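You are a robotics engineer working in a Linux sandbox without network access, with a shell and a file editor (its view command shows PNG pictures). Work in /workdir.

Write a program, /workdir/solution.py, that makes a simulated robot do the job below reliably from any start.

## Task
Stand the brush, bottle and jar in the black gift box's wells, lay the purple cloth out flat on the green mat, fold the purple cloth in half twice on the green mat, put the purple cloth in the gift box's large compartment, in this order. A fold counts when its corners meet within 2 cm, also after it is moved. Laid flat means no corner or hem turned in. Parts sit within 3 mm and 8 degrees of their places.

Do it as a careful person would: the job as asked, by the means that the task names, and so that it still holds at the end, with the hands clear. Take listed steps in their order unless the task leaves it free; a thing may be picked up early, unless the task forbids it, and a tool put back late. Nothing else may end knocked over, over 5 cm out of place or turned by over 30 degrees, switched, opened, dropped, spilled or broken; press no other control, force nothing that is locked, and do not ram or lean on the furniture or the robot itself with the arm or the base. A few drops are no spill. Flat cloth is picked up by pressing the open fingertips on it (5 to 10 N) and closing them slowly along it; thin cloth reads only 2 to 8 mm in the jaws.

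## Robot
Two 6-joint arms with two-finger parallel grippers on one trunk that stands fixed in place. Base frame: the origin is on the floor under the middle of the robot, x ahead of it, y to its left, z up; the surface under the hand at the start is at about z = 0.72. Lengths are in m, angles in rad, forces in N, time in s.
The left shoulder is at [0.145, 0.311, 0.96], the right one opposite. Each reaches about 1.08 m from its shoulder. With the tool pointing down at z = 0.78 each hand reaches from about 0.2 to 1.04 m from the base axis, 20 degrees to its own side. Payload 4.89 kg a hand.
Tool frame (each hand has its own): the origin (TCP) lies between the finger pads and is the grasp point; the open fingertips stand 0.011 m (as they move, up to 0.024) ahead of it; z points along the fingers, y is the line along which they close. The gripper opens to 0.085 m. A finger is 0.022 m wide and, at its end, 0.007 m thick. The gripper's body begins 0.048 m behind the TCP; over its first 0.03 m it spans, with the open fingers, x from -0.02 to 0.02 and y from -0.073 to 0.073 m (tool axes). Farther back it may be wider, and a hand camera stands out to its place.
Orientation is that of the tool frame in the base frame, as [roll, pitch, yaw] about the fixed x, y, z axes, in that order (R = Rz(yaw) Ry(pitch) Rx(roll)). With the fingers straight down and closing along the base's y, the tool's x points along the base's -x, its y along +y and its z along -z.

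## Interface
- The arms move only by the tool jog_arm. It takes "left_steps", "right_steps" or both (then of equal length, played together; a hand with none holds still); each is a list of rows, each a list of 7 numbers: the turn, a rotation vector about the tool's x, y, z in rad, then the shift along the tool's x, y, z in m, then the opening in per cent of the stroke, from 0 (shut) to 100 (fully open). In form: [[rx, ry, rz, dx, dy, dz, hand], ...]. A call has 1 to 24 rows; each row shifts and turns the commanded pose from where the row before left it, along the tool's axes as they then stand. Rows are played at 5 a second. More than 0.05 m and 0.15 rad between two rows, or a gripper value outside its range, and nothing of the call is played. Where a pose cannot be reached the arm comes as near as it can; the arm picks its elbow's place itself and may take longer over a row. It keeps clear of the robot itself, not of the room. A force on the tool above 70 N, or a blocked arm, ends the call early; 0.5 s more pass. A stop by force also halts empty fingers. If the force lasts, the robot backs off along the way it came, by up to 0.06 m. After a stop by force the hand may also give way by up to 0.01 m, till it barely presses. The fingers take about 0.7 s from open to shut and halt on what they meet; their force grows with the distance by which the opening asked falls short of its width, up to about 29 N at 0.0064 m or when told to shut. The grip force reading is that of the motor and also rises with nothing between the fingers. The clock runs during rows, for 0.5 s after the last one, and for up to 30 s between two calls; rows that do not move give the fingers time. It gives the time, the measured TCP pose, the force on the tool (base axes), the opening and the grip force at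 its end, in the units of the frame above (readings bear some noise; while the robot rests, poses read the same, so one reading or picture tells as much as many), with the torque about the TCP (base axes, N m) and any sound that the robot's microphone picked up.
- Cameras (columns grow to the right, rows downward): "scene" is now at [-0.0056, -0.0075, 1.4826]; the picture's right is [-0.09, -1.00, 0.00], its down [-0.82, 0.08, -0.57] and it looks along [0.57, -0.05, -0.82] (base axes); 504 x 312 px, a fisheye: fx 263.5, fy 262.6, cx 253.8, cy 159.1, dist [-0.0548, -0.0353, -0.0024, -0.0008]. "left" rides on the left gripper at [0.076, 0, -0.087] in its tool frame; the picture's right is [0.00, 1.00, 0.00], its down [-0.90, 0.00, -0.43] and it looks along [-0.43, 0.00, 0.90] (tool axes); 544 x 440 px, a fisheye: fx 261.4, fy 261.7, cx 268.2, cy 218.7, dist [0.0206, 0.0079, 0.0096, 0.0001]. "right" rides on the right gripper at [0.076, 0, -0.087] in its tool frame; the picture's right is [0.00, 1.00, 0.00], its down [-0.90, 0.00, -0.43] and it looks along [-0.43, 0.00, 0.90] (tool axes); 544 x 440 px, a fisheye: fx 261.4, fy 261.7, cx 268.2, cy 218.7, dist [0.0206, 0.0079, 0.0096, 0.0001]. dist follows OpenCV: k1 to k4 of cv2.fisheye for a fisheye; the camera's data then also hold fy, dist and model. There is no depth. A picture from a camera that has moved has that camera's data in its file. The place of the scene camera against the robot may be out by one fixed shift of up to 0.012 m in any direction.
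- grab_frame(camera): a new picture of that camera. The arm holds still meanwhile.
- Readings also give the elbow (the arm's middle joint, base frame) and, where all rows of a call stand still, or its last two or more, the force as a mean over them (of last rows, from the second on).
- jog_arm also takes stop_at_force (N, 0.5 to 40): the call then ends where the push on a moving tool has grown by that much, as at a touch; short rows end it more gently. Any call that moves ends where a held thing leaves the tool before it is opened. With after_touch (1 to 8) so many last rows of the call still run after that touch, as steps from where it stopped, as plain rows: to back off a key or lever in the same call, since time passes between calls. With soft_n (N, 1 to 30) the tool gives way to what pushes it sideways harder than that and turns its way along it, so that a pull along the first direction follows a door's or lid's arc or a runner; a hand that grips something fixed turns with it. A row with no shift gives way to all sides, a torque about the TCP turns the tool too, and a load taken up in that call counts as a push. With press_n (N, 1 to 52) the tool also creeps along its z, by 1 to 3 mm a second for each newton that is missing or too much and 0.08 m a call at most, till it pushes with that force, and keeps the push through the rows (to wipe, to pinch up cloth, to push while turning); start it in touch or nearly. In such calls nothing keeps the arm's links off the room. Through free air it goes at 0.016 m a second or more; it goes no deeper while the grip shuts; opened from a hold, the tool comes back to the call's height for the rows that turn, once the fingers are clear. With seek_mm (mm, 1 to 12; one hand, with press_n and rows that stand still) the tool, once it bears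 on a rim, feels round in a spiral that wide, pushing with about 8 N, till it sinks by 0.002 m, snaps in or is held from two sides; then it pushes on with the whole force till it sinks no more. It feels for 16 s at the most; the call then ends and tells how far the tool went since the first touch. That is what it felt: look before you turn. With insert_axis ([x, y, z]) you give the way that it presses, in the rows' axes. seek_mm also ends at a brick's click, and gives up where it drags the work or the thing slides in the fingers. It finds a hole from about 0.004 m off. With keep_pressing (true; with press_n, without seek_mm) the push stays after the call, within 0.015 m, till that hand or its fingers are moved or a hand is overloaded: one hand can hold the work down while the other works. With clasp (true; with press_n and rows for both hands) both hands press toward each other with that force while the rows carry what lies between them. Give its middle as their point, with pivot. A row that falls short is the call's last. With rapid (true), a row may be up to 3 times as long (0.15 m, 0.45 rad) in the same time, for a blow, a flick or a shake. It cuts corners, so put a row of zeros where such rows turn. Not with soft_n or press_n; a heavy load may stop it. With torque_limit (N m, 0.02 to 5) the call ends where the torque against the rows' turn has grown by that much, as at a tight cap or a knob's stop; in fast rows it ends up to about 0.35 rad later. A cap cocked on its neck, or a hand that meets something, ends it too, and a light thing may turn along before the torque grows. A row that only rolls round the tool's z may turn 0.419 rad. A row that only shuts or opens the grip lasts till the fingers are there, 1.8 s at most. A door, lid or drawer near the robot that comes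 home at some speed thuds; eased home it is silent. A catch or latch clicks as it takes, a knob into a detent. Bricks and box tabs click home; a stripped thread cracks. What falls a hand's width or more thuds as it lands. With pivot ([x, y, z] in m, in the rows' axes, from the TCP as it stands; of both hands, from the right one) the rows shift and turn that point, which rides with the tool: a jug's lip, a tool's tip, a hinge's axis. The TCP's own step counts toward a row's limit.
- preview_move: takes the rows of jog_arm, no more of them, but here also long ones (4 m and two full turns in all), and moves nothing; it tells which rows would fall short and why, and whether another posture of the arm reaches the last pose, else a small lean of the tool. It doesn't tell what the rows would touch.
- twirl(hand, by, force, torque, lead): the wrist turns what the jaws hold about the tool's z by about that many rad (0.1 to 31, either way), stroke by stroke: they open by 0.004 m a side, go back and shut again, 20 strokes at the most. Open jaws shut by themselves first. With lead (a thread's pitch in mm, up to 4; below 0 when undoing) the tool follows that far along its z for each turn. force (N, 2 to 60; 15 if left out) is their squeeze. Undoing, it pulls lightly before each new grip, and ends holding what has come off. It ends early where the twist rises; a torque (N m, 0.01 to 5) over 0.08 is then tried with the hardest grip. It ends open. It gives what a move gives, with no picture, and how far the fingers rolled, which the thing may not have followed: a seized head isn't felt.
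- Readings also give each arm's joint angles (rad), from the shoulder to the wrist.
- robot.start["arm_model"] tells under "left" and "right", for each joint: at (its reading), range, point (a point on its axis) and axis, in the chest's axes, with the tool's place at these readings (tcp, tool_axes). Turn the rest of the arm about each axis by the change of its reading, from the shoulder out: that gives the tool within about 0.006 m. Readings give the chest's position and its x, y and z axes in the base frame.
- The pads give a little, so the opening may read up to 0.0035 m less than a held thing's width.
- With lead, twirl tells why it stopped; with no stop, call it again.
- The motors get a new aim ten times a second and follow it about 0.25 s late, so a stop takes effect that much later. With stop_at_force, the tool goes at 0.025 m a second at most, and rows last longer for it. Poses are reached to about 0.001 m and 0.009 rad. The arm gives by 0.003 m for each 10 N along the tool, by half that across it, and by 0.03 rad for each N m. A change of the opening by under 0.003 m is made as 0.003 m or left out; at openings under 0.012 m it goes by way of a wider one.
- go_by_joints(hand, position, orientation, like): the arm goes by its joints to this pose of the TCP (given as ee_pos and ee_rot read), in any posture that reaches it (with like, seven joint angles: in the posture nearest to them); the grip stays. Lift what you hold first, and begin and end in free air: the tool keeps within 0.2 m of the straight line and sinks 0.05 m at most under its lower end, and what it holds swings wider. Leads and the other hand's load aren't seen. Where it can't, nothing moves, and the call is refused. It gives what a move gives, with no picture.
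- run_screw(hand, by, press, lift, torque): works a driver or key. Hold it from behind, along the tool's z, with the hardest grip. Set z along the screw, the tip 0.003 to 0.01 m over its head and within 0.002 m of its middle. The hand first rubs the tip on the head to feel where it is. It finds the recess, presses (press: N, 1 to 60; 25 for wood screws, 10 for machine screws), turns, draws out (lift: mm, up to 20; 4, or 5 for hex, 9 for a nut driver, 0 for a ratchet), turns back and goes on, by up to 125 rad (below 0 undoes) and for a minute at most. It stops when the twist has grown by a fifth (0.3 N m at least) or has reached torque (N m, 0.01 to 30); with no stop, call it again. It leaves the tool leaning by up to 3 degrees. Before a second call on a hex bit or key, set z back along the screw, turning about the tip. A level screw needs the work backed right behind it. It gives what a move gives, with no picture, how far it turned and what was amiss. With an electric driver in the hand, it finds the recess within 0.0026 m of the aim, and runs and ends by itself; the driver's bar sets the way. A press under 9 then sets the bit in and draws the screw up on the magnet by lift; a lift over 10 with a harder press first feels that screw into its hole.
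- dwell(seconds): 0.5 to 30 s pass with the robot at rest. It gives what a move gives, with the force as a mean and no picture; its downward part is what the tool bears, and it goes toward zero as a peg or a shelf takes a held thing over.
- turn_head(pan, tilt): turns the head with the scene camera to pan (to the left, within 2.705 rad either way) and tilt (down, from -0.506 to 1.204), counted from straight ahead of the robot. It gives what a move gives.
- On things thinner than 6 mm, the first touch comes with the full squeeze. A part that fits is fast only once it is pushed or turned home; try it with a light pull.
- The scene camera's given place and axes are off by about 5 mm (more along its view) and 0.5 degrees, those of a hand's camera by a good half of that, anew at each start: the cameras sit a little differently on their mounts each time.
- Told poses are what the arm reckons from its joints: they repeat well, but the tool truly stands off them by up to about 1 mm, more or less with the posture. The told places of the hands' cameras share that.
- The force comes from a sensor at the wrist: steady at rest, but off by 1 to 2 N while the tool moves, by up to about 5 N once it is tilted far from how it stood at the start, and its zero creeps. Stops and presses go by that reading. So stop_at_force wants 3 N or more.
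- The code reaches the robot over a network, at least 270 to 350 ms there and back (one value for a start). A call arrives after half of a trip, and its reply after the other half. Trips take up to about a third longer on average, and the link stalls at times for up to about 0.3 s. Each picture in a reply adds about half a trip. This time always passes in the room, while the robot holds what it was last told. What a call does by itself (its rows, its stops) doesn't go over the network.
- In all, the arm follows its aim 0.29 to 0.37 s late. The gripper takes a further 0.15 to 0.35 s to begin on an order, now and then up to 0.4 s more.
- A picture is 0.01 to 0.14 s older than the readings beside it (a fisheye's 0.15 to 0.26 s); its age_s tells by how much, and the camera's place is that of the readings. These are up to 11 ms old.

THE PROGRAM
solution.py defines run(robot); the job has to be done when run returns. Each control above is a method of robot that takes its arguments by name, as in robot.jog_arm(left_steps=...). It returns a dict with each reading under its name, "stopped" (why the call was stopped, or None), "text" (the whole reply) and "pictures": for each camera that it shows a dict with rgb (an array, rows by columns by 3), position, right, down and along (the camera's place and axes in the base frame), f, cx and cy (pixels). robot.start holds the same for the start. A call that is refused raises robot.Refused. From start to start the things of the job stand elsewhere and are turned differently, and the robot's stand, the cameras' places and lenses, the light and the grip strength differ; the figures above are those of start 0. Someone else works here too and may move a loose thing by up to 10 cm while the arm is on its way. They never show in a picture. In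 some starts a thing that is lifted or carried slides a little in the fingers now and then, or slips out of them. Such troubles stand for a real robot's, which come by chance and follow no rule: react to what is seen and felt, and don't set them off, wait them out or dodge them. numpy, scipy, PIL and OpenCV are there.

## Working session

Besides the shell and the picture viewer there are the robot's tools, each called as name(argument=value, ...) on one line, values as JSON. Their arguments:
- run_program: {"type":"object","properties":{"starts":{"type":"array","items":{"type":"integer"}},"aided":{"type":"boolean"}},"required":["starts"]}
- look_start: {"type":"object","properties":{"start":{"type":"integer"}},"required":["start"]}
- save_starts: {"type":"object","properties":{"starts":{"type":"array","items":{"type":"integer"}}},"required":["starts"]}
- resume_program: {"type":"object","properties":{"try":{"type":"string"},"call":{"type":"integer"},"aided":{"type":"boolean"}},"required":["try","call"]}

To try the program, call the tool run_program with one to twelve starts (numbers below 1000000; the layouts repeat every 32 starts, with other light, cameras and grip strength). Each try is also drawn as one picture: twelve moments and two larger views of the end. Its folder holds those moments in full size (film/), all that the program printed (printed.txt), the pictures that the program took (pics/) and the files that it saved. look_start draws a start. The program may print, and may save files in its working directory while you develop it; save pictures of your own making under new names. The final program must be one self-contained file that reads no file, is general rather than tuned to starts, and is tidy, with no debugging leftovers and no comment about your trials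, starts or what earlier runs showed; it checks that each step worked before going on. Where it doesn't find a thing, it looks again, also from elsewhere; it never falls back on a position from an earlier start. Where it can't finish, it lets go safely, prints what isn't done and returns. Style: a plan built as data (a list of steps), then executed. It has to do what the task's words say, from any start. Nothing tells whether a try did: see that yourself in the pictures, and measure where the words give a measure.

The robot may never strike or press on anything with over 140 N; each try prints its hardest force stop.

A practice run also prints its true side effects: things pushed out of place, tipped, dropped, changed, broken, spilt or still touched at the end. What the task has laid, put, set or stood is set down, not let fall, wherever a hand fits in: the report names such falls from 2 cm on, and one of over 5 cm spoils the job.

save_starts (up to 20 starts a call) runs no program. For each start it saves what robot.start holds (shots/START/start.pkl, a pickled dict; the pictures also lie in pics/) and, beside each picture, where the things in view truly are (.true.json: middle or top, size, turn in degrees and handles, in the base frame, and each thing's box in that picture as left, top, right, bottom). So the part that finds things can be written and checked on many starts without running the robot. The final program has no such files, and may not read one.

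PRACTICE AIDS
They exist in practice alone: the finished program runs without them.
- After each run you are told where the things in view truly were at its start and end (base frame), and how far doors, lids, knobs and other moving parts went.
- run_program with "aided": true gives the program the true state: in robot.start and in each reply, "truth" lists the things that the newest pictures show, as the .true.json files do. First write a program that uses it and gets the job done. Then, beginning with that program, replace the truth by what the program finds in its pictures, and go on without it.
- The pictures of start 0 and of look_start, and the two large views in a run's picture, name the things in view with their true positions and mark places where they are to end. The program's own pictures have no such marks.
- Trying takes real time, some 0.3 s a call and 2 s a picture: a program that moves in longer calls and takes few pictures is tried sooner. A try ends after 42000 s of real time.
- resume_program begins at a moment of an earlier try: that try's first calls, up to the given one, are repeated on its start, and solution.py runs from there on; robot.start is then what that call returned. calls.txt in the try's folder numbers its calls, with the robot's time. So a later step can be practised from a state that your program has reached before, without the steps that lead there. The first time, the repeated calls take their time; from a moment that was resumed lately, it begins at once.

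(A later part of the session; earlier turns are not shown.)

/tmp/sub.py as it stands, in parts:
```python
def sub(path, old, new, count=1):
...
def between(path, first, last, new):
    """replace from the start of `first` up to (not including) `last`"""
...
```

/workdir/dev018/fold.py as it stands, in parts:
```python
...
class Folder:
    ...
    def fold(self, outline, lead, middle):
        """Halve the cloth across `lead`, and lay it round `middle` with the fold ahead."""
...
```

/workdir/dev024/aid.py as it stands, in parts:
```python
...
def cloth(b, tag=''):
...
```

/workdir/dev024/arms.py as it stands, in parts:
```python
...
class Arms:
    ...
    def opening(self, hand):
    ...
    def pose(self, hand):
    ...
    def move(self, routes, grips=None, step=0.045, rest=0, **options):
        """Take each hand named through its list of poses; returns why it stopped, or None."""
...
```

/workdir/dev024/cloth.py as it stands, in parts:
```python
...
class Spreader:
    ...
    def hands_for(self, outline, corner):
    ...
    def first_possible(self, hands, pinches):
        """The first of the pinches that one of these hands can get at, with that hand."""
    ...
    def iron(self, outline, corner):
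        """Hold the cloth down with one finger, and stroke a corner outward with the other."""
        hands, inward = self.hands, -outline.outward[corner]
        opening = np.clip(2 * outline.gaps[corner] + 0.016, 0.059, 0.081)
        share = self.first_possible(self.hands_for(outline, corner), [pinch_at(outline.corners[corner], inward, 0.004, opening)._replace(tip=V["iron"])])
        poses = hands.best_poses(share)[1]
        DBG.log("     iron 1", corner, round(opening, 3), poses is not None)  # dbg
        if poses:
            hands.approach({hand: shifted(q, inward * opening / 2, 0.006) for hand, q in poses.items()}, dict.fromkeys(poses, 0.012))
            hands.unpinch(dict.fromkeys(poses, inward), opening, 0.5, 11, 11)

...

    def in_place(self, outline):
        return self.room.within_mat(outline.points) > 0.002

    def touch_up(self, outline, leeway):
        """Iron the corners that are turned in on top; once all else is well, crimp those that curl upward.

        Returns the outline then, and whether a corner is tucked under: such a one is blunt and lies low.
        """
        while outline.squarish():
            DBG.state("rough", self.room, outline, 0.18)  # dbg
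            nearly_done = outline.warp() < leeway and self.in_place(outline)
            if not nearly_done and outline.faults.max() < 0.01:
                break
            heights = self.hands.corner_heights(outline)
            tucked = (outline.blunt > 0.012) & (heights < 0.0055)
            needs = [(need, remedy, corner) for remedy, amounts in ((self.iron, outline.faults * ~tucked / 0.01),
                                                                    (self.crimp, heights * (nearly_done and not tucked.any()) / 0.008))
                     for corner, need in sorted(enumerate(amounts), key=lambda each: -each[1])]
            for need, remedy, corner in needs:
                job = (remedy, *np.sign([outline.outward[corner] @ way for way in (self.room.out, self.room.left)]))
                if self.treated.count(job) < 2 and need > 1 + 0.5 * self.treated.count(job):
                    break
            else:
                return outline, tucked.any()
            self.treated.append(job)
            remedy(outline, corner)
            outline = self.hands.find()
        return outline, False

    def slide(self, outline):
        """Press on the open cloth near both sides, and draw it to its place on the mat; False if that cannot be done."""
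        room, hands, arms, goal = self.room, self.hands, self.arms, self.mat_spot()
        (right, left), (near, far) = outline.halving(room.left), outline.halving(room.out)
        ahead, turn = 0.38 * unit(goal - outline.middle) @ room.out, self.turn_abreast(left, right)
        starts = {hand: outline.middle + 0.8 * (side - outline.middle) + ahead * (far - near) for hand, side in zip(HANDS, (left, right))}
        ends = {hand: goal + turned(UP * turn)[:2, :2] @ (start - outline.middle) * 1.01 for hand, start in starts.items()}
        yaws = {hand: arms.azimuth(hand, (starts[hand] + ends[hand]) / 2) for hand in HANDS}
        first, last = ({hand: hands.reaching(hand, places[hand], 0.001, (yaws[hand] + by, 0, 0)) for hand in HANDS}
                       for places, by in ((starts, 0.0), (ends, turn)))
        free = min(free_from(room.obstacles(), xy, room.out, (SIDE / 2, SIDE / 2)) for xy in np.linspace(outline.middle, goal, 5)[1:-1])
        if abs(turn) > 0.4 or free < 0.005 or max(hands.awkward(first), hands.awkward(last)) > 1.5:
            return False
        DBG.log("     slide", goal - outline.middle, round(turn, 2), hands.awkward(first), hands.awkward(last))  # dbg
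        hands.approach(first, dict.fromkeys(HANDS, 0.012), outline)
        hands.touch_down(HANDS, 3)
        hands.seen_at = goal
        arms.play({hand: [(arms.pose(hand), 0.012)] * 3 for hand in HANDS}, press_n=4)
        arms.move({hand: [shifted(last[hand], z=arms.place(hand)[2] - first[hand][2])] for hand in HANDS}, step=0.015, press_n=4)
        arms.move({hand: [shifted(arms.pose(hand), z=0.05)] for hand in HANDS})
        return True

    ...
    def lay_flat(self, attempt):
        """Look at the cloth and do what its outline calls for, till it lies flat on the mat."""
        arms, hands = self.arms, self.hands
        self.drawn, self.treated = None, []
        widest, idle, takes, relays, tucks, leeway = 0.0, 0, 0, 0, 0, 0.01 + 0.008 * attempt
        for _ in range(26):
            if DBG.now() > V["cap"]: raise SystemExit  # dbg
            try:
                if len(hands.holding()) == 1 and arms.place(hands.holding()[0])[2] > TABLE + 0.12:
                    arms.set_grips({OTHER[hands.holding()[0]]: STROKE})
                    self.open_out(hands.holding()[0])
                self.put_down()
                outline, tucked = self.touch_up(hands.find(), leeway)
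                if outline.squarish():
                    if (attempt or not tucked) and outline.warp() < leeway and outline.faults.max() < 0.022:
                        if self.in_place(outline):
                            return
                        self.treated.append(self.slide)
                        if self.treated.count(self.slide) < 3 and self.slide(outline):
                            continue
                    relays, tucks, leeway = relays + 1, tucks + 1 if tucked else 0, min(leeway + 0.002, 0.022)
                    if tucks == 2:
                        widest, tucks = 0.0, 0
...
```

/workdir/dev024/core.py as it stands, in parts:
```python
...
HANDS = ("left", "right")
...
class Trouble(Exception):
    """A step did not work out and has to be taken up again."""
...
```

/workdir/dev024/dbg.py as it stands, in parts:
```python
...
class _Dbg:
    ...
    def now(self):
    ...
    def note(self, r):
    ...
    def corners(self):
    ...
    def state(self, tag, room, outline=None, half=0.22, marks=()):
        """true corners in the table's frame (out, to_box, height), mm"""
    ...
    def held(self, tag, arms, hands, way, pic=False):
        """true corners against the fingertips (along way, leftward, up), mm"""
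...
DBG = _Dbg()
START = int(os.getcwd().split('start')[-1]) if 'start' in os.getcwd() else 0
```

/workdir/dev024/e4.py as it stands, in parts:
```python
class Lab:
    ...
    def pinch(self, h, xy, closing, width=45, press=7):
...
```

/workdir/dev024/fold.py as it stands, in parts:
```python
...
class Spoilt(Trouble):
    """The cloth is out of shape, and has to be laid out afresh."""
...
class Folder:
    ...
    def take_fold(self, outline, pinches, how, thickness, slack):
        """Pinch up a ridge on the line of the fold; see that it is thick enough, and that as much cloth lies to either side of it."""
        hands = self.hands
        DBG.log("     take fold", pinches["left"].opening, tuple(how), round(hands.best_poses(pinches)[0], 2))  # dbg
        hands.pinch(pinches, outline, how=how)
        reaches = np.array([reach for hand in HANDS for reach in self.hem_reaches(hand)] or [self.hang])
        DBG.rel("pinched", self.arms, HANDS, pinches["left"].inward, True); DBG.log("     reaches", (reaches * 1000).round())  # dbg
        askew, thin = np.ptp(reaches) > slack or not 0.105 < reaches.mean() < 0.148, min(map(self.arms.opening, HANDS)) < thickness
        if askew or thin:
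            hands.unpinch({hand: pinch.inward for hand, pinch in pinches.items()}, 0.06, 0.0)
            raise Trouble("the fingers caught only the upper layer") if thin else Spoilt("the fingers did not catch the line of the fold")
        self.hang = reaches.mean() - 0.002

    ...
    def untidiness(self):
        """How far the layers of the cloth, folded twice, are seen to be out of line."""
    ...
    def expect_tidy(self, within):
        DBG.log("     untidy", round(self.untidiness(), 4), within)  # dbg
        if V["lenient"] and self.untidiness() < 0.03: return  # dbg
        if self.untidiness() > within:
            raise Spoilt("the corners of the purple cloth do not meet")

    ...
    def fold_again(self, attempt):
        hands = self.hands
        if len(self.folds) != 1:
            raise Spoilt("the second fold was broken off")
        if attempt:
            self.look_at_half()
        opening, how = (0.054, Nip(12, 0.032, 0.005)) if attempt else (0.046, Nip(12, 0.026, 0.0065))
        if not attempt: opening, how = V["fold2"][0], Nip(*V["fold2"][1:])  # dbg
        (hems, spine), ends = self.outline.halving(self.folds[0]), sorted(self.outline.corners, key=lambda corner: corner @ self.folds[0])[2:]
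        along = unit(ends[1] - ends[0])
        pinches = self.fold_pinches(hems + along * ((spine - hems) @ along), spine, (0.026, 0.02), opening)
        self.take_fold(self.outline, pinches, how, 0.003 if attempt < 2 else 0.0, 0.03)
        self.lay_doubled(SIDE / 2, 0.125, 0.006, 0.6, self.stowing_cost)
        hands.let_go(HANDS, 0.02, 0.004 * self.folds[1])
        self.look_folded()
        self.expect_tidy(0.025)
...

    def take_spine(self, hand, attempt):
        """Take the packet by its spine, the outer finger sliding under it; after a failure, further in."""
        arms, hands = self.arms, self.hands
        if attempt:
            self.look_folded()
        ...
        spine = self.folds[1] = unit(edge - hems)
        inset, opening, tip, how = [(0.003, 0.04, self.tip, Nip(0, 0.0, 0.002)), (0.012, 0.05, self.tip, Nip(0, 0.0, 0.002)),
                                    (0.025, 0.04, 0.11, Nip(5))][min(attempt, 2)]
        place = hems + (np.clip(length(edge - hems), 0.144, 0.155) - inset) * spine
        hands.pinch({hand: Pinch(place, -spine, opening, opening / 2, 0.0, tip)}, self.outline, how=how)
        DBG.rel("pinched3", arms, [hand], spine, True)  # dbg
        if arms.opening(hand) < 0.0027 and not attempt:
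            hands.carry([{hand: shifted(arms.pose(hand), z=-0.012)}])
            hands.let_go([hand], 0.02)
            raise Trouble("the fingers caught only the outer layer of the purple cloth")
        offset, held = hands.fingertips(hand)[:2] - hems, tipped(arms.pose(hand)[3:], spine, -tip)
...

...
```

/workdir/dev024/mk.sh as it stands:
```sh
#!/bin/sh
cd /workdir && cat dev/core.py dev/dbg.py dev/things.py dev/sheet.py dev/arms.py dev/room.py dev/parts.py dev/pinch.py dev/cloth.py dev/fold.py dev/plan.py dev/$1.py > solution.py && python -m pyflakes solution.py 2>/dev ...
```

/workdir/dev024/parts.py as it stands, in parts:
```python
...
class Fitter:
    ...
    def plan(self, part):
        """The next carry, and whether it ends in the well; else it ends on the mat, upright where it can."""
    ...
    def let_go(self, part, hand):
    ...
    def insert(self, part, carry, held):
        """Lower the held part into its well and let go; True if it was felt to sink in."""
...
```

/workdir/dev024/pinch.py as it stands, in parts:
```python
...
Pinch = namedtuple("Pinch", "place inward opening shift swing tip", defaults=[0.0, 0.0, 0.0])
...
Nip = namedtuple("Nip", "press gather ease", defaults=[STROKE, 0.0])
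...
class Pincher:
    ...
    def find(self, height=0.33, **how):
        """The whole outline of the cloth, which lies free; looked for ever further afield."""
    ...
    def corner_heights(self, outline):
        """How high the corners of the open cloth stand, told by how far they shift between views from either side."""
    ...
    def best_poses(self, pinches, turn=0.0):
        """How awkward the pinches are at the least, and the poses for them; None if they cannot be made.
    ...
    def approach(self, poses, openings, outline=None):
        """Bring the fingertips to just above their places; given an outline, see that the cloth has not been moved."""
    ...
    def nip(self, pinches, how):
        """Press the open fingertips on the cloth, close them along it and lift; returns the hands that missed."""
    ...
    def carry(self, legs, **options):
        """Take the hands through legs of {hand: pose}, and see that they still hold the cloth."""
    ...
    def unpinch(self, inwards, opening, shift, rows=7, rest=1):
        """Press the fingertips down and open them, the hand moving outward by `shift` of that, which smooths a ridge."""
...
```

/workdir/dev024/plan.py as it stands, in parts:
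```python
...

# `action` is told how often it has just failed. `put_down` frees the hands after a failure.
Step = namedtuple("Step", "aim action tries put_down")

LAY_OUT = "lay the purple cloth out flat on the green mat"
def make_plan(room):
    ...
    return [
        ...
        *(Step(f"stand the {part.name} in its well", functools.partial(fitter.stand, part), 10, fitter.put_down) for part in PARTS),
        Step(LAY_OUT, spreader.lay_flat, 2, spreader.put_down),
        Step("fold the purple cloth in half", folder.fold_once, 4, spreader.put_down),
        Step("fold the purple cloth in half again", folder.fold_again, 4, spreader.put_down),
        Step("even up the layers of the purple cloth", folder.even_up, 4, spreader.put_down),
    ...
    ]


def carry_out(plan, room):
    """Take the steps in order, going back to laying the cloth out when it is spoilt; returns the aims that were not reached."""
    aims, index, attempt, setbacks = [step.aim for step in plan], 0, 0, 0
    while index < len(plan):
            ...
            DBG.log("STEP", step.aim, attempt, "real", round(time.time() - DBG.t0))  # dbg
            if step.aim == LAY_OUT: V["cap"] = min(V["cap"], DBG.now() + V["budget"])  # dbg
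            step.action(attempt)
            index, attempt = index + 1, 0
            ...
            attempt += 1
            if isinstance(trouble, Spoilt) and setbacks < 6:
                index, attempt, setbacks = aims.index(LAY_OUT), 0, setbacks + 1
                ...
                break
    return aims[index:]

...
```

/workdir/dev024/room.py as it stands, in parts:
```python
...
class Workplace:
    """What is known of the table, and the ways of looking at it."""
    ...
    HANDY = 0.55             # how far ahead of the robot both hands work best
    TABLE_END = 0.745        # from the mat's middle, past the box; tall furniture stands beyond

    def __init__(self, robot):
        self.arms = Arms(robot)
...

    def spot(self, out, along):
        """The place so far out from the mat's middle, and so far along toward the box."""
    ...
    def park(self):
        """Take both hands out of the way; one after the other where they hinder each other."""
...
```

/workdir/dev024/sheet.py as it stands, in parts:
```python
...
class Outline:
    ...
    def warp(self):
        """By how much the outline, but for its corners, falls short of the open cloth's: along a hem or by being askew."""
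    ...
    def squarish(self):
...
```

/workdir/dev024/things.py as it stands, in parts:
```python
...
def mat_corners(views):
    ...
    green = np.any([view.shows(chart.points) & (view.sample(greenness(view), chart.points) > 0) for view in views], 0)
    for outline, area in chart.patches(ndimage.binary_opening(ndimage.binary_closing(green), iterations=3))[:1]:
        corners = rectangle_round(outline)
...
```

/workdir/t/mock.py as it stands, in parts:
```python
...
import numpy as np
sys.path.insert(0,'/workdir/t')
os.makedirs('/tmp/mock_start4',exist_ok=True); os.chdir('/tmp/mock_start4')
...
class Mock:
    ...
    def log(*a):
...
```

View /workdir/v/a.png

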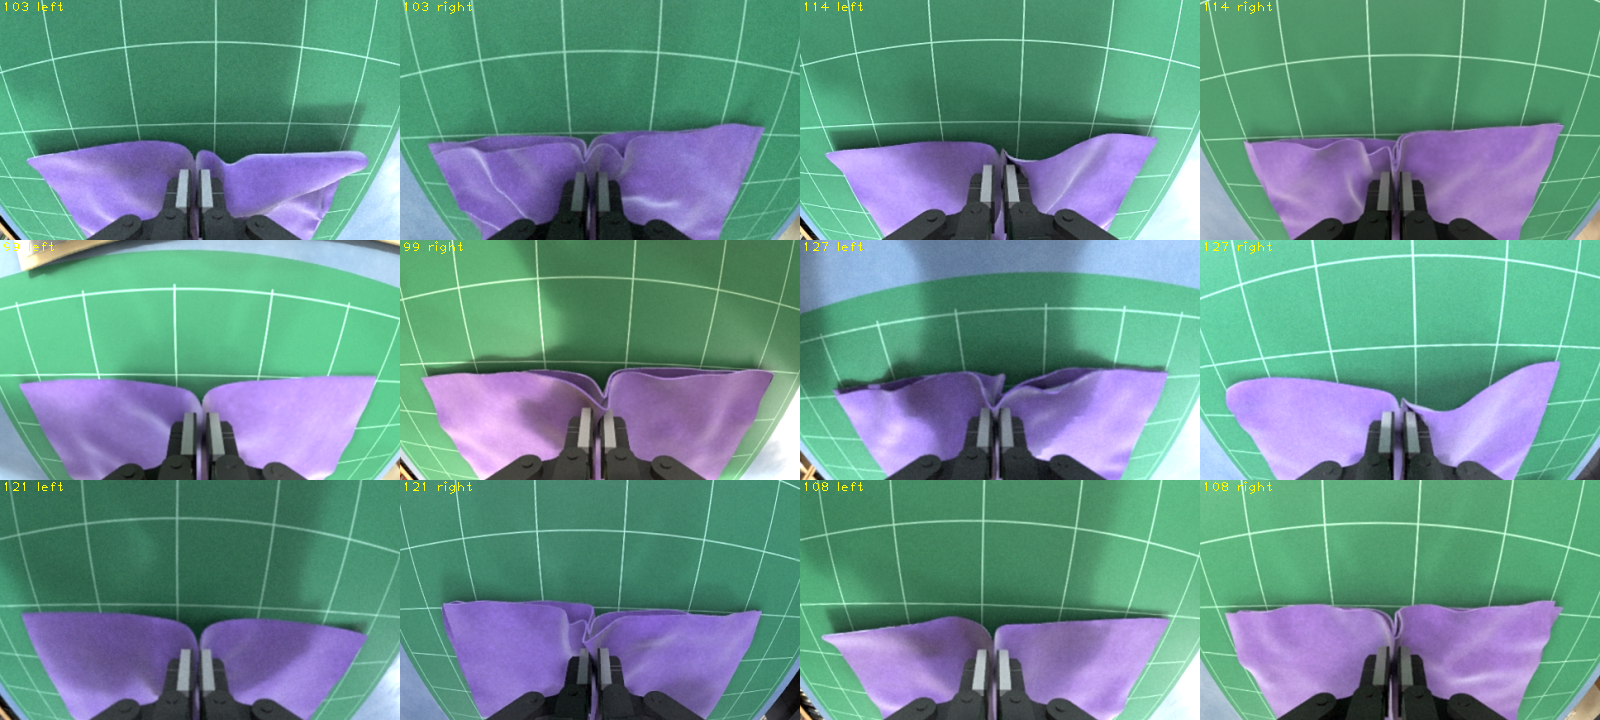

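```bash
cd /workdir; cat > t/ed25.py <<'E'
import sys; sys.path.insert(0,'/workdir/t')
from sub import *
sub('dev/things.py','ndimage.binary_closing(green), iterations=3)','ndimage.binary_closing(green), iterations=10)')
C='dev/cloth.py'
sub(C,'tip=V["iron"]','tip=-0.012')
sub(C,'    def in_place(self, outline):','''    def uncurl(self, outline, corner):
        """Clamp the very tip of a corner that stands up; carry it in over the cloth and back, which bends it the other way."""
        hands, outward = self.hands, outline.outward[corner]
        hinge = outline.corners[corner] - 0.0165 * outward
        pinches = [Pinch(hinge, -outward, 0.046, 0.0, swing, tip) for swing in (0.2, 0.4) for tip in (0.0, -0.25, -0.5)]
        share = self.first_possible(self.hands_for(outline, corner), pinches)
        poses = hands.best_poses(share)[1]
        DBG.log("     uncurl", corner, poses and {hand: (share[hand].tip, q[3:].round(2)) for hand, q in poses.items()})  # dbg
        if poses:
            hands.approach(poses, dict.fromkeys(poses, 0.046))
            hands.nip(share, Nip(0, 0.0, 0.003))
            DBG.held("clamped", self.arms, list(poses), outward, True)  # dbg
            most = 0.3
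            most = V["uncurl"]  # dbg
            arch = [(0.03, 0.03, 0.0), (0.06, 0.05, most), (0.1, 0.04, most)]
            legs = hands.legs(dict.fromkeys(poses, hinge), {hand: (q[3], 0, 0) for hand, q in poses.items()}, outward,
                              arch + [(0.12, 0.007, most)] + arch[:0:-1] + [(0.015, 0.03), (-0.002, 0.018)])
            with contextlib.suppress(Slip):
                self.arms.move({hand: [leg[hand] for leg in legs[:4]] for hand in poses}, step=0.025, rest=1)
                DBG.held("reversed", self.arms, list(poses), outward, True); DBG.log("     lean", [self.arms.pose(hand)[4:] @ outward for hand in poses])  # dbg
                hands.carry(legs[4:], step=0.025)
            hands.let_go(poses, 0.03)

    def in_place(self, outline):''')
between(C,'    def touch_up(','    def slide(','''    def touch_up(self, outline, leeway):
        """Iron the corners that are turned in on top; once all else is well, bend down those that stand up.

        Returns the outline then, whether a corner is tucked under (such a one is blunt and lies low), and whether one still stands.
        """
        while outline.squarish():
            DBG.state("rough", self.room, outline, 0.18)  # dbg
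            nearly_done, faults = outline.warp() < leeway and self.in_place(outline), outline.faults
            if not nearly_done and faults.max() < 0.01:
                break
            heights = self.hands.corner_heights(outline)
            tucked, standing = (outline.blunt > 0.012) & (heights < 0.0052), (faults < 0.017) & (heights >= 0.0052)
            risen = heights * (nearly_done and not tucked.any())
            needs = {self.iron: faults * ~tucked * ~standing / 0.01, self.uncurl: risen * (faults > 0.004) / 0.0052, self.crimp: risen / 0.0075}
            for remedy, corner in ((remedy, corner) for remedy in needs for corner in np.argsort(-needs[remedy])):
                job = (remedy, *np.sign([outline.outward[corner] @ way for way in (self.room.out, self.room.left)]))
                if self.treated.count(job) < 2 and needs[remedy][corner] > 1 + 0.3 * self.treated.count(job):
                    break
            else:
                return outline, tucked.any(), (np.minimum(heights, faults) > 0.0075).any()
            self.treated.append(job)
            remedy(outline, corner)
            outline = self.hands.find()
        return outline, False, False

''')
sub(C,'''            if DBG.now() > V["cap"]: raise SystemExit  # dbg
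''','''            if not self.room.has_time():
                break
''')
sub(C,'outline, tucked = self.touch_up','outline, tucked, standing = self.touch_up')
sub(C,'if (attempt or not tucked) and','if (attempt or not (tucked or standing)) and')
R='dev/room.py'
sub(R,'''tall furniture stands beyond
''','''tall furniture stands beyond
    PATIENCE = 2400          # the time after which the cloth is not laid out any more
''')
sub(R,'''    def spot(self, out, along):''','''    def has_time(self):
        return self.arms.readings["t"] < self.PATIENCE

    def spot(self, out, along):''')
F='dev/fold.py'
between(F,'        askew, thin =','        self.hang = reaches','''        if np.ptp(reaches) > slack or not 0.105 < reaches.mean() < 0.148 or min(map(self.arms.opening, HANDS)) < thickness:
            hands.unpinch({hand: pinch.inward for hand, pinch in pinches.items()}, 0.06, 0.0)
            raise Spoilt("the fingers did not catch all layers on the line of the fold")
''')
between(F,'        opening, how = (0.054','        (hems, spine), ends','''        opening, how, inset = 0.045, Nip(12, 0.022, 0.0084), 0.012
        V["cycle"] += 1; inset, opening, *how = V["fold2"][V["cycle"] % len(V["fold2"])]; how = Nip(*how); DBG.log("     inset", inset)  # dbg
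''')
sub(F,'(0.026, 0.02), opening)','(0.026, inset), opening)')
sub(F,'0.003 if attempt < 2 else 0.0, 0.03)','0.0022, 0.03)')
sub(F,'''        if V["lenient"] and self.untidiness() < 0.03: return  # dbg
''','')
sub(F,'''        if arms.opening(hand) < 0.0027 and not attempt:''','''        if arms.opening(hand) < 0.0027:''')
sub(F,'''            raise Trouble("the fingers caught only the outer layer of the purple cloth")''','''            raise Spoilt("the inner layer of the purple cloth does not reach its fold")''')
sub(F,'''        inset, opening, tip, how = [(0.003, 0.04, self.tip, Nip(0, 0.0, 0.002)), (0.012, 0.05, self.tip, Nip(0, 0.0, 0.002)),
                                    (0.025, 0.04, 0.11, Nip(5))][min(attempt, 2)]
''','''        inset, tip, how = (0.003, self.tip, Nip(0, 0.0, 0.002)) if attempt < 2 else (0.025, 0.11, Nip(5))
''')
sub(F,'Pinch(place, -spine, opening, opening / 2, 0.0, tip)','Pinch(place, -spine, 0.04, 0.02, 0.0, tip)')
sub(F,'''sliding under it; after a failure, further in."""''','''sliding under it; where that keeps failing, from above."""''')
P='dev/plan.py'
sub(P,'''            if step.aim == LAY_OUT: V["cap"] = min(V["cap"], DBG.now() + V["budget"])  # dbg
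''','')
sub(P,'''    aims, index, attempt, setbacks = [step.aim for step in plan], 0, 0, 0''','''    aims, index, attempt = [step.aim for step in plan], 0, 0''')
between(P,'            if isinstance(trouble, Spoilt) and setbacks','    return aims[index:]','''            worn_out = isinstance(trouble, Spoilt) or attempt == step.tries
            if worn_out and step.afresh and room.has_time():
                index, attempt = aims.index(step.afresh), 0
            elif worn_out and step.aim.startswith("stand"): index, attempt = index + 1, 0  # dbg
            elif worn_out:
                break
''')
sub(P,'''# `action` is told how often it has just failed. `put_down` frees the hands after a failure.
Step = namedtuple("Step", "aim action tries put_down")''','''# `action` is told how often it has just failed. `put_down` frees the hands after a failure.
# Where the step cannot be done or spoils the work, the plan is taken up again at the aim `afresh`.
Step = namedtuple("Step", "aim action tries put_down afresh", defaults=[None])''')
for n in ('fold_once','fold_again','even_up','stow'):
    sub(P,f'folder.{n}, 4, spreader.put_down)',f'folder.{n}, 4, spreader.put_down, LAY_OUT)')
sub(P,'spreader.lay_flat, 2, spreader.put_down)','spreader.lay_flat, 3, spreader.put_down)')
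sub(P,'"""Take the steps in order, going back to laying the cloth out when it is spoilt; returns the aims that were not reached."""','"""Take the steps in order, trying again or going back after a failure; returns the aims that were not reached."""')
E
python t/ed25.py && cat > dev/e20.py <<'E'

ORDER = [128, 130, 133, 135, 138, 141, 144, 147, 149, 152, 153, 159]
K = ORDER.index(START) if START in ORDER else 0
Workplace.PATIENCE = 1550


def variant(k):
    return {"cycle": k, "fold2": [(0.012, 0.045, 12, 0.022, 0.0084), (0.012, 0.046, 12, 0.024, 0.006), (0.02, 0.045, 12, 0.022, 0.0084)], "uncurl": [0.15, 0.45][k % 2]}


V = variant(K)


def run(robot):
    DBG.log(V)
    try:
        room = Workplace(robot)
        DBG.arms = room.arms; DBG.note(robot.start)
        DBG.log("undone", carry_out(make_plan(room), room))
        room.park()
    except (Trouble, SystemExit) as t:
        DBG.log('END', t)
    except Exception:
        DBG.log(traceback.format_exc()); print('crash')
    DBG.log('real', time.time() - DBG.t0)
E
sh dev/mk.sh e20; cat t/mock.py
```

```text
"""dry run of the cloth steps on a kinematic stand-in (no physics)"""
import sys, os, pickle, json, glob
import numpy as np
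sys.path.insert(0,'/workdir/t')
os.makedirs('/tmp/mock_start4',exist_ok=True); os.chdir('/tmp/mock_start4')
src=open('/workdir/solution.py').read(); exec(compile(src,'solution.py','exec'),globals())
def truth_of(s):
    T={}
    for f in glob.glob(f'/workdir/shots/{s}/pics/*.true.json'):
        j=json.load(open(f))
        for t in (j if isinstance(j,list) else j['things']): T[t['name']]=t
    return T
class Mock:
    class Refused(Exception): pass
    def __init__(s,n):
        s.start=pickle.load(open(f'/workdir/shots/{n}/start.pkl','rb')); s.r={k:v for k,v in s.start.items() if k!='pictures'}; s.worst=(9,); s.lean=0; s.short=0
    def reply(s,**k): return dict(s.r,text='',**k)
    def frame(s,h): return Frame(s.r[h+'_ee_pos'],Rotation.from_euler('xyz',s.r[h+'_ee_rot']).as_matrix())
    def jog_arm(s,**k):
        stopped=None; hands=[h for h in HANDS if h+'_steps' in k]
        for i in range(len(k[hands[0]+'_steps'])):
            for h in hands:
                row=np.array(k[h+'_steps'][i]); m=3 if k.get('rapid') else 1
                if length(row[:3])>0.15*m and not (length(row[:2])<1e-6 and abs(row[2])<0.419) or length(row[3:6])>0.05*m or not -1e-9<=row[6]<=100+1e-9: raise s.Refused(str(row))
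                old=s.frame(h); f=old*Frame(row[3:6],turned(row[:3])); op=row[6]*0.00085
                if 'stop_at_force' in k and (f(UP*fingertip(op))[2]<TABLE+0.001 or f.place[2]>0.95 and i>2): stopped='touch'
                s.r[h+'_ee_pos']=f.place; s.r[h+'_ee_rot']=Rotation.from_matrix(f.axes).as_euler('xyz')
                s.r[h+'_opening']=max(op,0.0031); s.r[h+'_grasp_force']=20*(op==0)
                dy=wrap(pose_of(f)[3]-pose_of(old)[3]-s.arms.posture(h,pose_of(f))[0]+s.arms.posture(h,pose_of(old))[0])
                j=list(s.r[h+'_joint angles']); j[6]+=dy*(1 if h=='left' else -1); s.r[h+'_joint angles']=j
                if os.environ.get('X') and (length(pose_of(f)[4:])>0.8 or s.arms.stretch(h,pose_of(f))>0.012): print(h,pose_of(f).round(2),round(s.arms.stretch(h,pose_of(f)),3),[x.name for x in traceback.extract_stack()[-8:-3]])
                s.lean=max(s.lean,length(pose_of(f)[4:])); s.short=max(s.short,s.arms.stretch(h,pose_of(f)))
            a=s.arms.apart({h:pose_of(s.frame(h)) for h in HANDS}); s.worst=min(s.worst,(round(a,3),traceback.extract_stack()[-5].name,traceback.extract_stack()[-6].name))
            if a<0 and os.environ.get('W'): print(round(a,3),traceback.extract_stack()[-5].name,traceback.extract_stack()[-6].name,[pose_of(s.frame(h)).round(2).tolist() for h in HANDS])
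            s.r['t']+=0.2
            if stopped: break
        s.r['t']+=1
        return s.reply(stopped=stopped)
    def grab_frame(s,camera): return s.reply(pictures=s.start['pictures'],stopped=None)
    def turn_head(s,**k): return s.reply(stopped=None)
def poly(c,pts,room): 
    P=np.array([c+room.out*a+room.left*b for a,b in pts]); return Outline(np.vstack([np.linspace(a,b,40,endpoint=False) for a,b in zip(P,np.roll(P,-1,0))]),False)
def setup(n):
    T=truth_of(n); r=Mock(n); room=Workplace(r); r.arms=room.arms; b=T['black gift box']; DBG.arms=room.arms; DBG.truth=T
    room.box=Frame(np.array(b['centre'])-UP*0.015,turned(UP*np.radians(b['yaw']))); room.mat=np.array(T['green mat']['top'][:2])
    room.to_box=max([heading(np.radians(T['green mat']['yaw'])+k*np.pi/2) for k in range(4)],key=lambda w:w@(room.box.place[:2]-room.mat))
    room.out=max(leftward(room.to_box),-leftward(room.to_box),key=lambda w:w[0]); room.left=leftward(room.out)
    room.box_hand='left' if room.to_box@room.left>0 else 'right'
    bd=T.get('care set board'); c=np.array(bd.get('centre',bd.get('top'))[:2]) if bd else room.mat+0.39*room.to_box
    room.board=at_height(c+oblong(BOARD[:2],0.005)[0]@np.array([heading(np.radians(bd['yaw'])),leftward(heading(np.radians(bd['yaw'])))] if bd else [room.to_box,room.out]),TABLE+0.008)
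    return T,r,room
if __name__=='__main__':
  for n in map(int,sys.argv[1:]):
    T,r,room=setup(n); H=Pincher(room); S=Spreader(H); F=Folder(H); V['cap']=1e9; t0=time.time()
    for p in PARTS: room.parts[p.name]=Fitter(room).seat(p)
    h=SIDE/2; sq=[(h,h),(-h,h),(-h,-h),(h,-h)]; sg=1 if room.box_hand=='left' else -1
    script=[lambda xy:poly(np.array(T['purple cloth']['centre'][:2]),[(0.1,0),(0,0.06),(-0.07,0),(0,-0.08)],room)]*2+[
      lambda xy:poly(xy,[(0,-0.3*sg),(0.06,-0.05*sg),(0,0.03*sg),(-0.06,-0.05*sg)],room),
      lambda xy:poly(xy,[(-0.06,0),(0.14,-0.19),(0.14,0.19)],room),
      lambda xy:poly(xy,[(h,0.1),(-h,0.1),(-h,-0.1),(h,-0.1)],room),
      lambda xy:poly(xy,[(0.1,h),(-0.13,h),(-0.13,-h),(0.1,-h)],room),
      ] if os.environ.get('FULL') else [lambda xy:poly(S.work_spot(),sq,room)]*2
    def rect(xy,lead,a,b):
        P=np.array([xy+lead*a*i+leftward(lead)*b*j for i,j in ((1,1),(-1,1),(-1,-1),(1,-1))]); return Outline(np.vstack([np.linspace(p,q,40,endpoint=False) for p,q in zip(P,np.roll(P,-1,0))]),False)
    def cloth_outline(views,near,*a,**k):
        xy=np.array(near[:2])
        if len(F.folds)==2: return rect(xy,F.folds[1],h/2,h/2)
        if len(F.folds)==1: return rect(xy,F.folds[0],h/2,h)
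        return script.pop(0)(xy) if script else poly(xy,sq,room)
    marks=[]
    DBG.heights=lambda *a:None; Pincher.corner_heights=(lambda f:lambda s,o:f(s,o)*0)(Pincher.corner_heights)
    def log(*a):
        if a[0]=='TROUBLE': print('   ',n,a[1],[f.name for f in traceback.extract_tb(a[1].__traceback__)])
        elif os.environ.get('L') and isinstance(a[0],str) and a[0].strip() in ('laying','slide','iron','take fold','stowing','stow hand','pat'):
            with np.printoptions(precision=2,suppress=True): print(*a)
    DBG.log=log
    def mark(t): marks.append('%s %.3f %.2f'%(t,r.worst[0],r.lean)); r.worst=(9,); r.lean=0
    st=Pincher.still_there; Pincher.still_there=lambda s,*a: st(s,*a) or True; room.find_box=lambda h:None; hr=F.hem_reaches; F.hem_reaches=lambda h:(hr(h),[0.13])[1]
    try:
        V.update(variant(int(os.environ.get('K',n)))); V["cap"]=1e9; S.lay_flat(0); o=H.find(); mark('flat')
        for i in range(4): S.iron(o,i); S.crimp(o,i); o=H.find()
        mark("iron"); S.turn_over(o); mark("over"); H.seen_at=S.mat_spot(); F.fold_once(0); mark('f1'); F.fold_again(0); mark('f2'); F.even_up(0); mark('even'); F.stow(0); mark('stow'); res='ok'
    except Trouble as t: res=str(t)+str([f.name for f in traceback.extract_tb(t.__traceback__)])
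    except IndexError: res='script ran out'
    Pincher.still_there=st
    print(n,res,len(script),'t',round(r.r['t']),' | '.join(marks),'short',round(r.short,3),'work',S.work_spot().round(2),'mat',room.mat.round(2),S.mat_spot().round(2),round(time.time()-t0))
```

```bash
cd /workdir; sed -i "s/S.iron(o,i); S.crimp(o,i); o=H.find()/S.iron(o,i); S.crimp(o,i); S.uncurl(o,i); o=H.find()/; s/in ('laying','slide',/in ('uncurl','lean','laying','slide',/; s/H=Pincher(room); S=/Workplace.PATIENCE=1e9; H=Pincher(room); S=/" t/mock.py; (L=1 python t/mock.py 0 19 > /tmp/m1.txt 2>&1 &  L=1 python t/mock.py 4 31 > /tmp/m2.txt 2>&1; wait); cut -c1-230 /tmp/m1.txt /tmp/m2.txt
```

```text
     slide [0.19 0.06] 0.0 0.0 0.012799999999972458
     uncurl 0 {'right': (0.0, array([-0.79,  0.  ,  0.  ]))}
     lean [np.float64(-0.1499999999965152)]
     uncurl 1 {'right': (0.0, array([0.79, 0.  , 0.  ]))}
     lean [np.float64(-0.1499999999965152)]
     uncurl 2 {'left': (0.0, array([-0.79,  0.11, -0.11]))}
     lean [np.float64(-0.142864367257989)]
     uncurl 3 {'left': (0.0, array([0.79, 0.  , 0.  ]))}
     lean [np.float64(-0.14999999999651373)]
     take fold 0.046 (7, 0.026, 0.0045) 0.36
     laying 0.68 lead [0. 1.] tip 0.68 at [ 0.72 -0.2 ]
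       lean [array([-0.68, -0.  ]), array([-0.68, -0.  ])] [array([ 0.6 , -0.15,  0.73]), array([ 0.85, -0.15,  0.73])]
     take fold 0.046 (12, 0.024, 0.006) 0.7
     laying 0.57 lead [-1.  0.] tip 0.6 at [ 0.65 -0.15]
       lean [array([-0.6 ,  0.16]), array([-0.6 , -0.16])] [array([ 0.6 , -0.1 ,  0.73]), array([ 0.6 , -0.2 ,  0.73])]
     stowing right [0.12 0.6  0.12] [-1.  0.]
     stowing left [0.24 0.45 0.12] [-1.  0.]
0 ok 0 t 550 flat 0.077 0.09 | iron 0.310 0.19 | over 0.032 0.00 | f1 0.008 0.68 | f2 0.050 0.62 | even 0.398 0.60 | stow 0.200 0.60 short 0 work [ 0.54 -0.28] mat [ 0.76 -0.26] [ 0.72 -0.22] 11
     slide [0.19 0.08] 0.0 0.09679999999979898 1.4368171264337586
     uncurl 0 {'right': (0.0, array([-0.79,  0.  ,  0.  ]))}
     lean [np.float64(-0.4499999999934963)]
     uncurl 1 {'right': (0.0, array([0.79, 0.  , 0.  ]))}
     lean [np.float64(-0.44999999999349655)]
     uncurl 2 {'right': (0.0, array([-0.79,  0.  ,  0.  ]))}
     lean [np.float64(-0.4499999999934973)]
     uncurl 3 {'left': (0.0, array([0.79, 0.  , 0.  ]))}
     lean [np.float64(-0.44999999999349655)]
     take fold 0.046 (7, 0.026, 0.0045) 0.91
     laying 2.94 lead [0. 1.] tip 0.34 at [ 0.77 -0.3 ]
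       lean [array([-0.31, -0.53]), array([-0.34,  0.  ])] [array([ 0.65, -0.25,  0.73]), array([ 0.9 , -0.25,  0.72])]
     take fold 0.045 (12, 0.022, 0.0084) 0.89
     laying 2.02 lead [-1.  0.] tip 0.6 at [ 0.7  -0.28]
       lean [array([-0.55,  0.51]), array([-0.6, -0. ])] [array([ 0.65, -0.23,  0.73]), array([ 0.65, -0.32,  0.73])]
     stowing right [0.12 0.6  0.12] [-1.  0.]
     stowing right [0.25 0.45 0.12] [-1.   -0.03]
19 ok 0 t 550 flat 0.101 0.62 | iron 0.250 0.45 | over 0.023 0.33 | f1 0.009 0.92 | f2 0.047 0.87 | even 0.437 0.60 | stow 0.370 0.60 short 0.0 work [ 0.57 -0.44] mat [ 0.81 -0.36] [ 0.76 -0.36] 22
     uncurl 0 {'right': (0.0, array([-0.79,  0.  ,  0.  ]))}
     lean [np.float64(-0.14999999999651376)]
     uncurl 1 {'right': (0.0, array([0.79, 0.  , 0.  ]))}
     lean [np.float64(-0.1499999999965152)]
     uncurl 2 {'left': (0.0, array([-0.79,  0.  ,  0.  ]))}
     lean [np.float64(-0.14999999999651523)]
     uncurl 3 {'left': (0.0, array([0.79, 0.  , 0.  ]))}
     lean [np.float64(-0.1499999999965152)]
     take fold 0.046 (7, 0.026, 0.0045) 0.17
     laying 0.59 lead [-0.  1.] tip 0.68 at [0.48 0.01]
       lean [array([-0.68,  0.  ]), array([-0.68, -0.  ])] [array([0.35, 0.07, 0.73]), array([0.6 , 0.07, 0.73])]
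     take fold 0.045 (12, 0.022, 0.0084) 0.65
     laying 0.62 lead [-1.  0.] tip 0.6 at [0.55 0.01]
       lean [array([-0.6 ,  0.16]), array([-0.6 , -0.16])] [array([0.49, 0.06, 0.73]), array([ 0.49, -0.04,  0.73])]
     stowing left [0.12 0.6  0.12] [-1.  0.]
     stowing right [0.26 0.45 0.12] [-1.    0.05]
4 ok 0 t 526 flat 0.276 0.00 | iron 0.251 0.15 | over 0.062 0.00 | f1 0.021 0.68 | f2 0.042 0.62 | even 0.239 0.60 | stow 0.236 0.60 short 0.0 work [0.5  0.07] mat [0.44 0.01] [0.48 0.  ] 9
     uncurl 0 {'left': (0.0, array([-1.57,  0.  ,  0.  ]))}
     lean [np.float64(-0.44999999999349505)]
     uncurl 1 {'right': (0.0, array([-0.,  0.,  0.]))}
     lean [np.float64(-0.4499999999934963)]
     uncurl 2 {'right': (0.0, array([1.57, 0.  , 0.  ]))}
     lean [np.float64(-0.4499999999934976)]
     uncurl 3 {'left': (0.0, array([0., 0., 0.]))}
     lean [np.float64(-0.44999999999349605)]
     take fold 0.046 (7, 0.026, 0.0045) 0.18
     laying 0.3 lead [ 0.71 -0.71] tip 0.68 at [0.53 0.14]
       lean [array([-0.68,  0.  ]), array([-0.68,  0.  ])] [array([0.66, 0.19, 0.73]), array([0.49, 0.01, 0.73])]
     take fold 0.045 (12, 0.022, 0.0084) 0.66
     laying 0.81 lead [-0.71 -0.71] tip 0.6 at [0.58 0.19]
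       lean [array([-0.6 ,  0.16]), array([-0.6 , -0.16])] [array([0.51, 0.18, 0.73]), array([0.58, 0.12, 0.73])]
     stowing left [0.12 0.6  0.12] [-0.71 -0.71]
     stowing right [1.   0.45 0.12] [-0.47 -0.88]
31 ok 0 t 531 flat 0.287 0.00 | iron 0.254 0.45 | over 0.032 0.00 | f1 0.046 0.68 | f2 0.042 0.62 | even 0.312 0.60 | stow 0.107 0.78 short 0.0 work [0.56 0.09] mat [0.59 0.04] [0.58 0.08] 10
```

```bash
cd /workdir; rm -rf dev025; cp -r dev dev025; df -h /workdir | tail -1
```

```text
/dev/vda        252G   17G   65G  21% /
```

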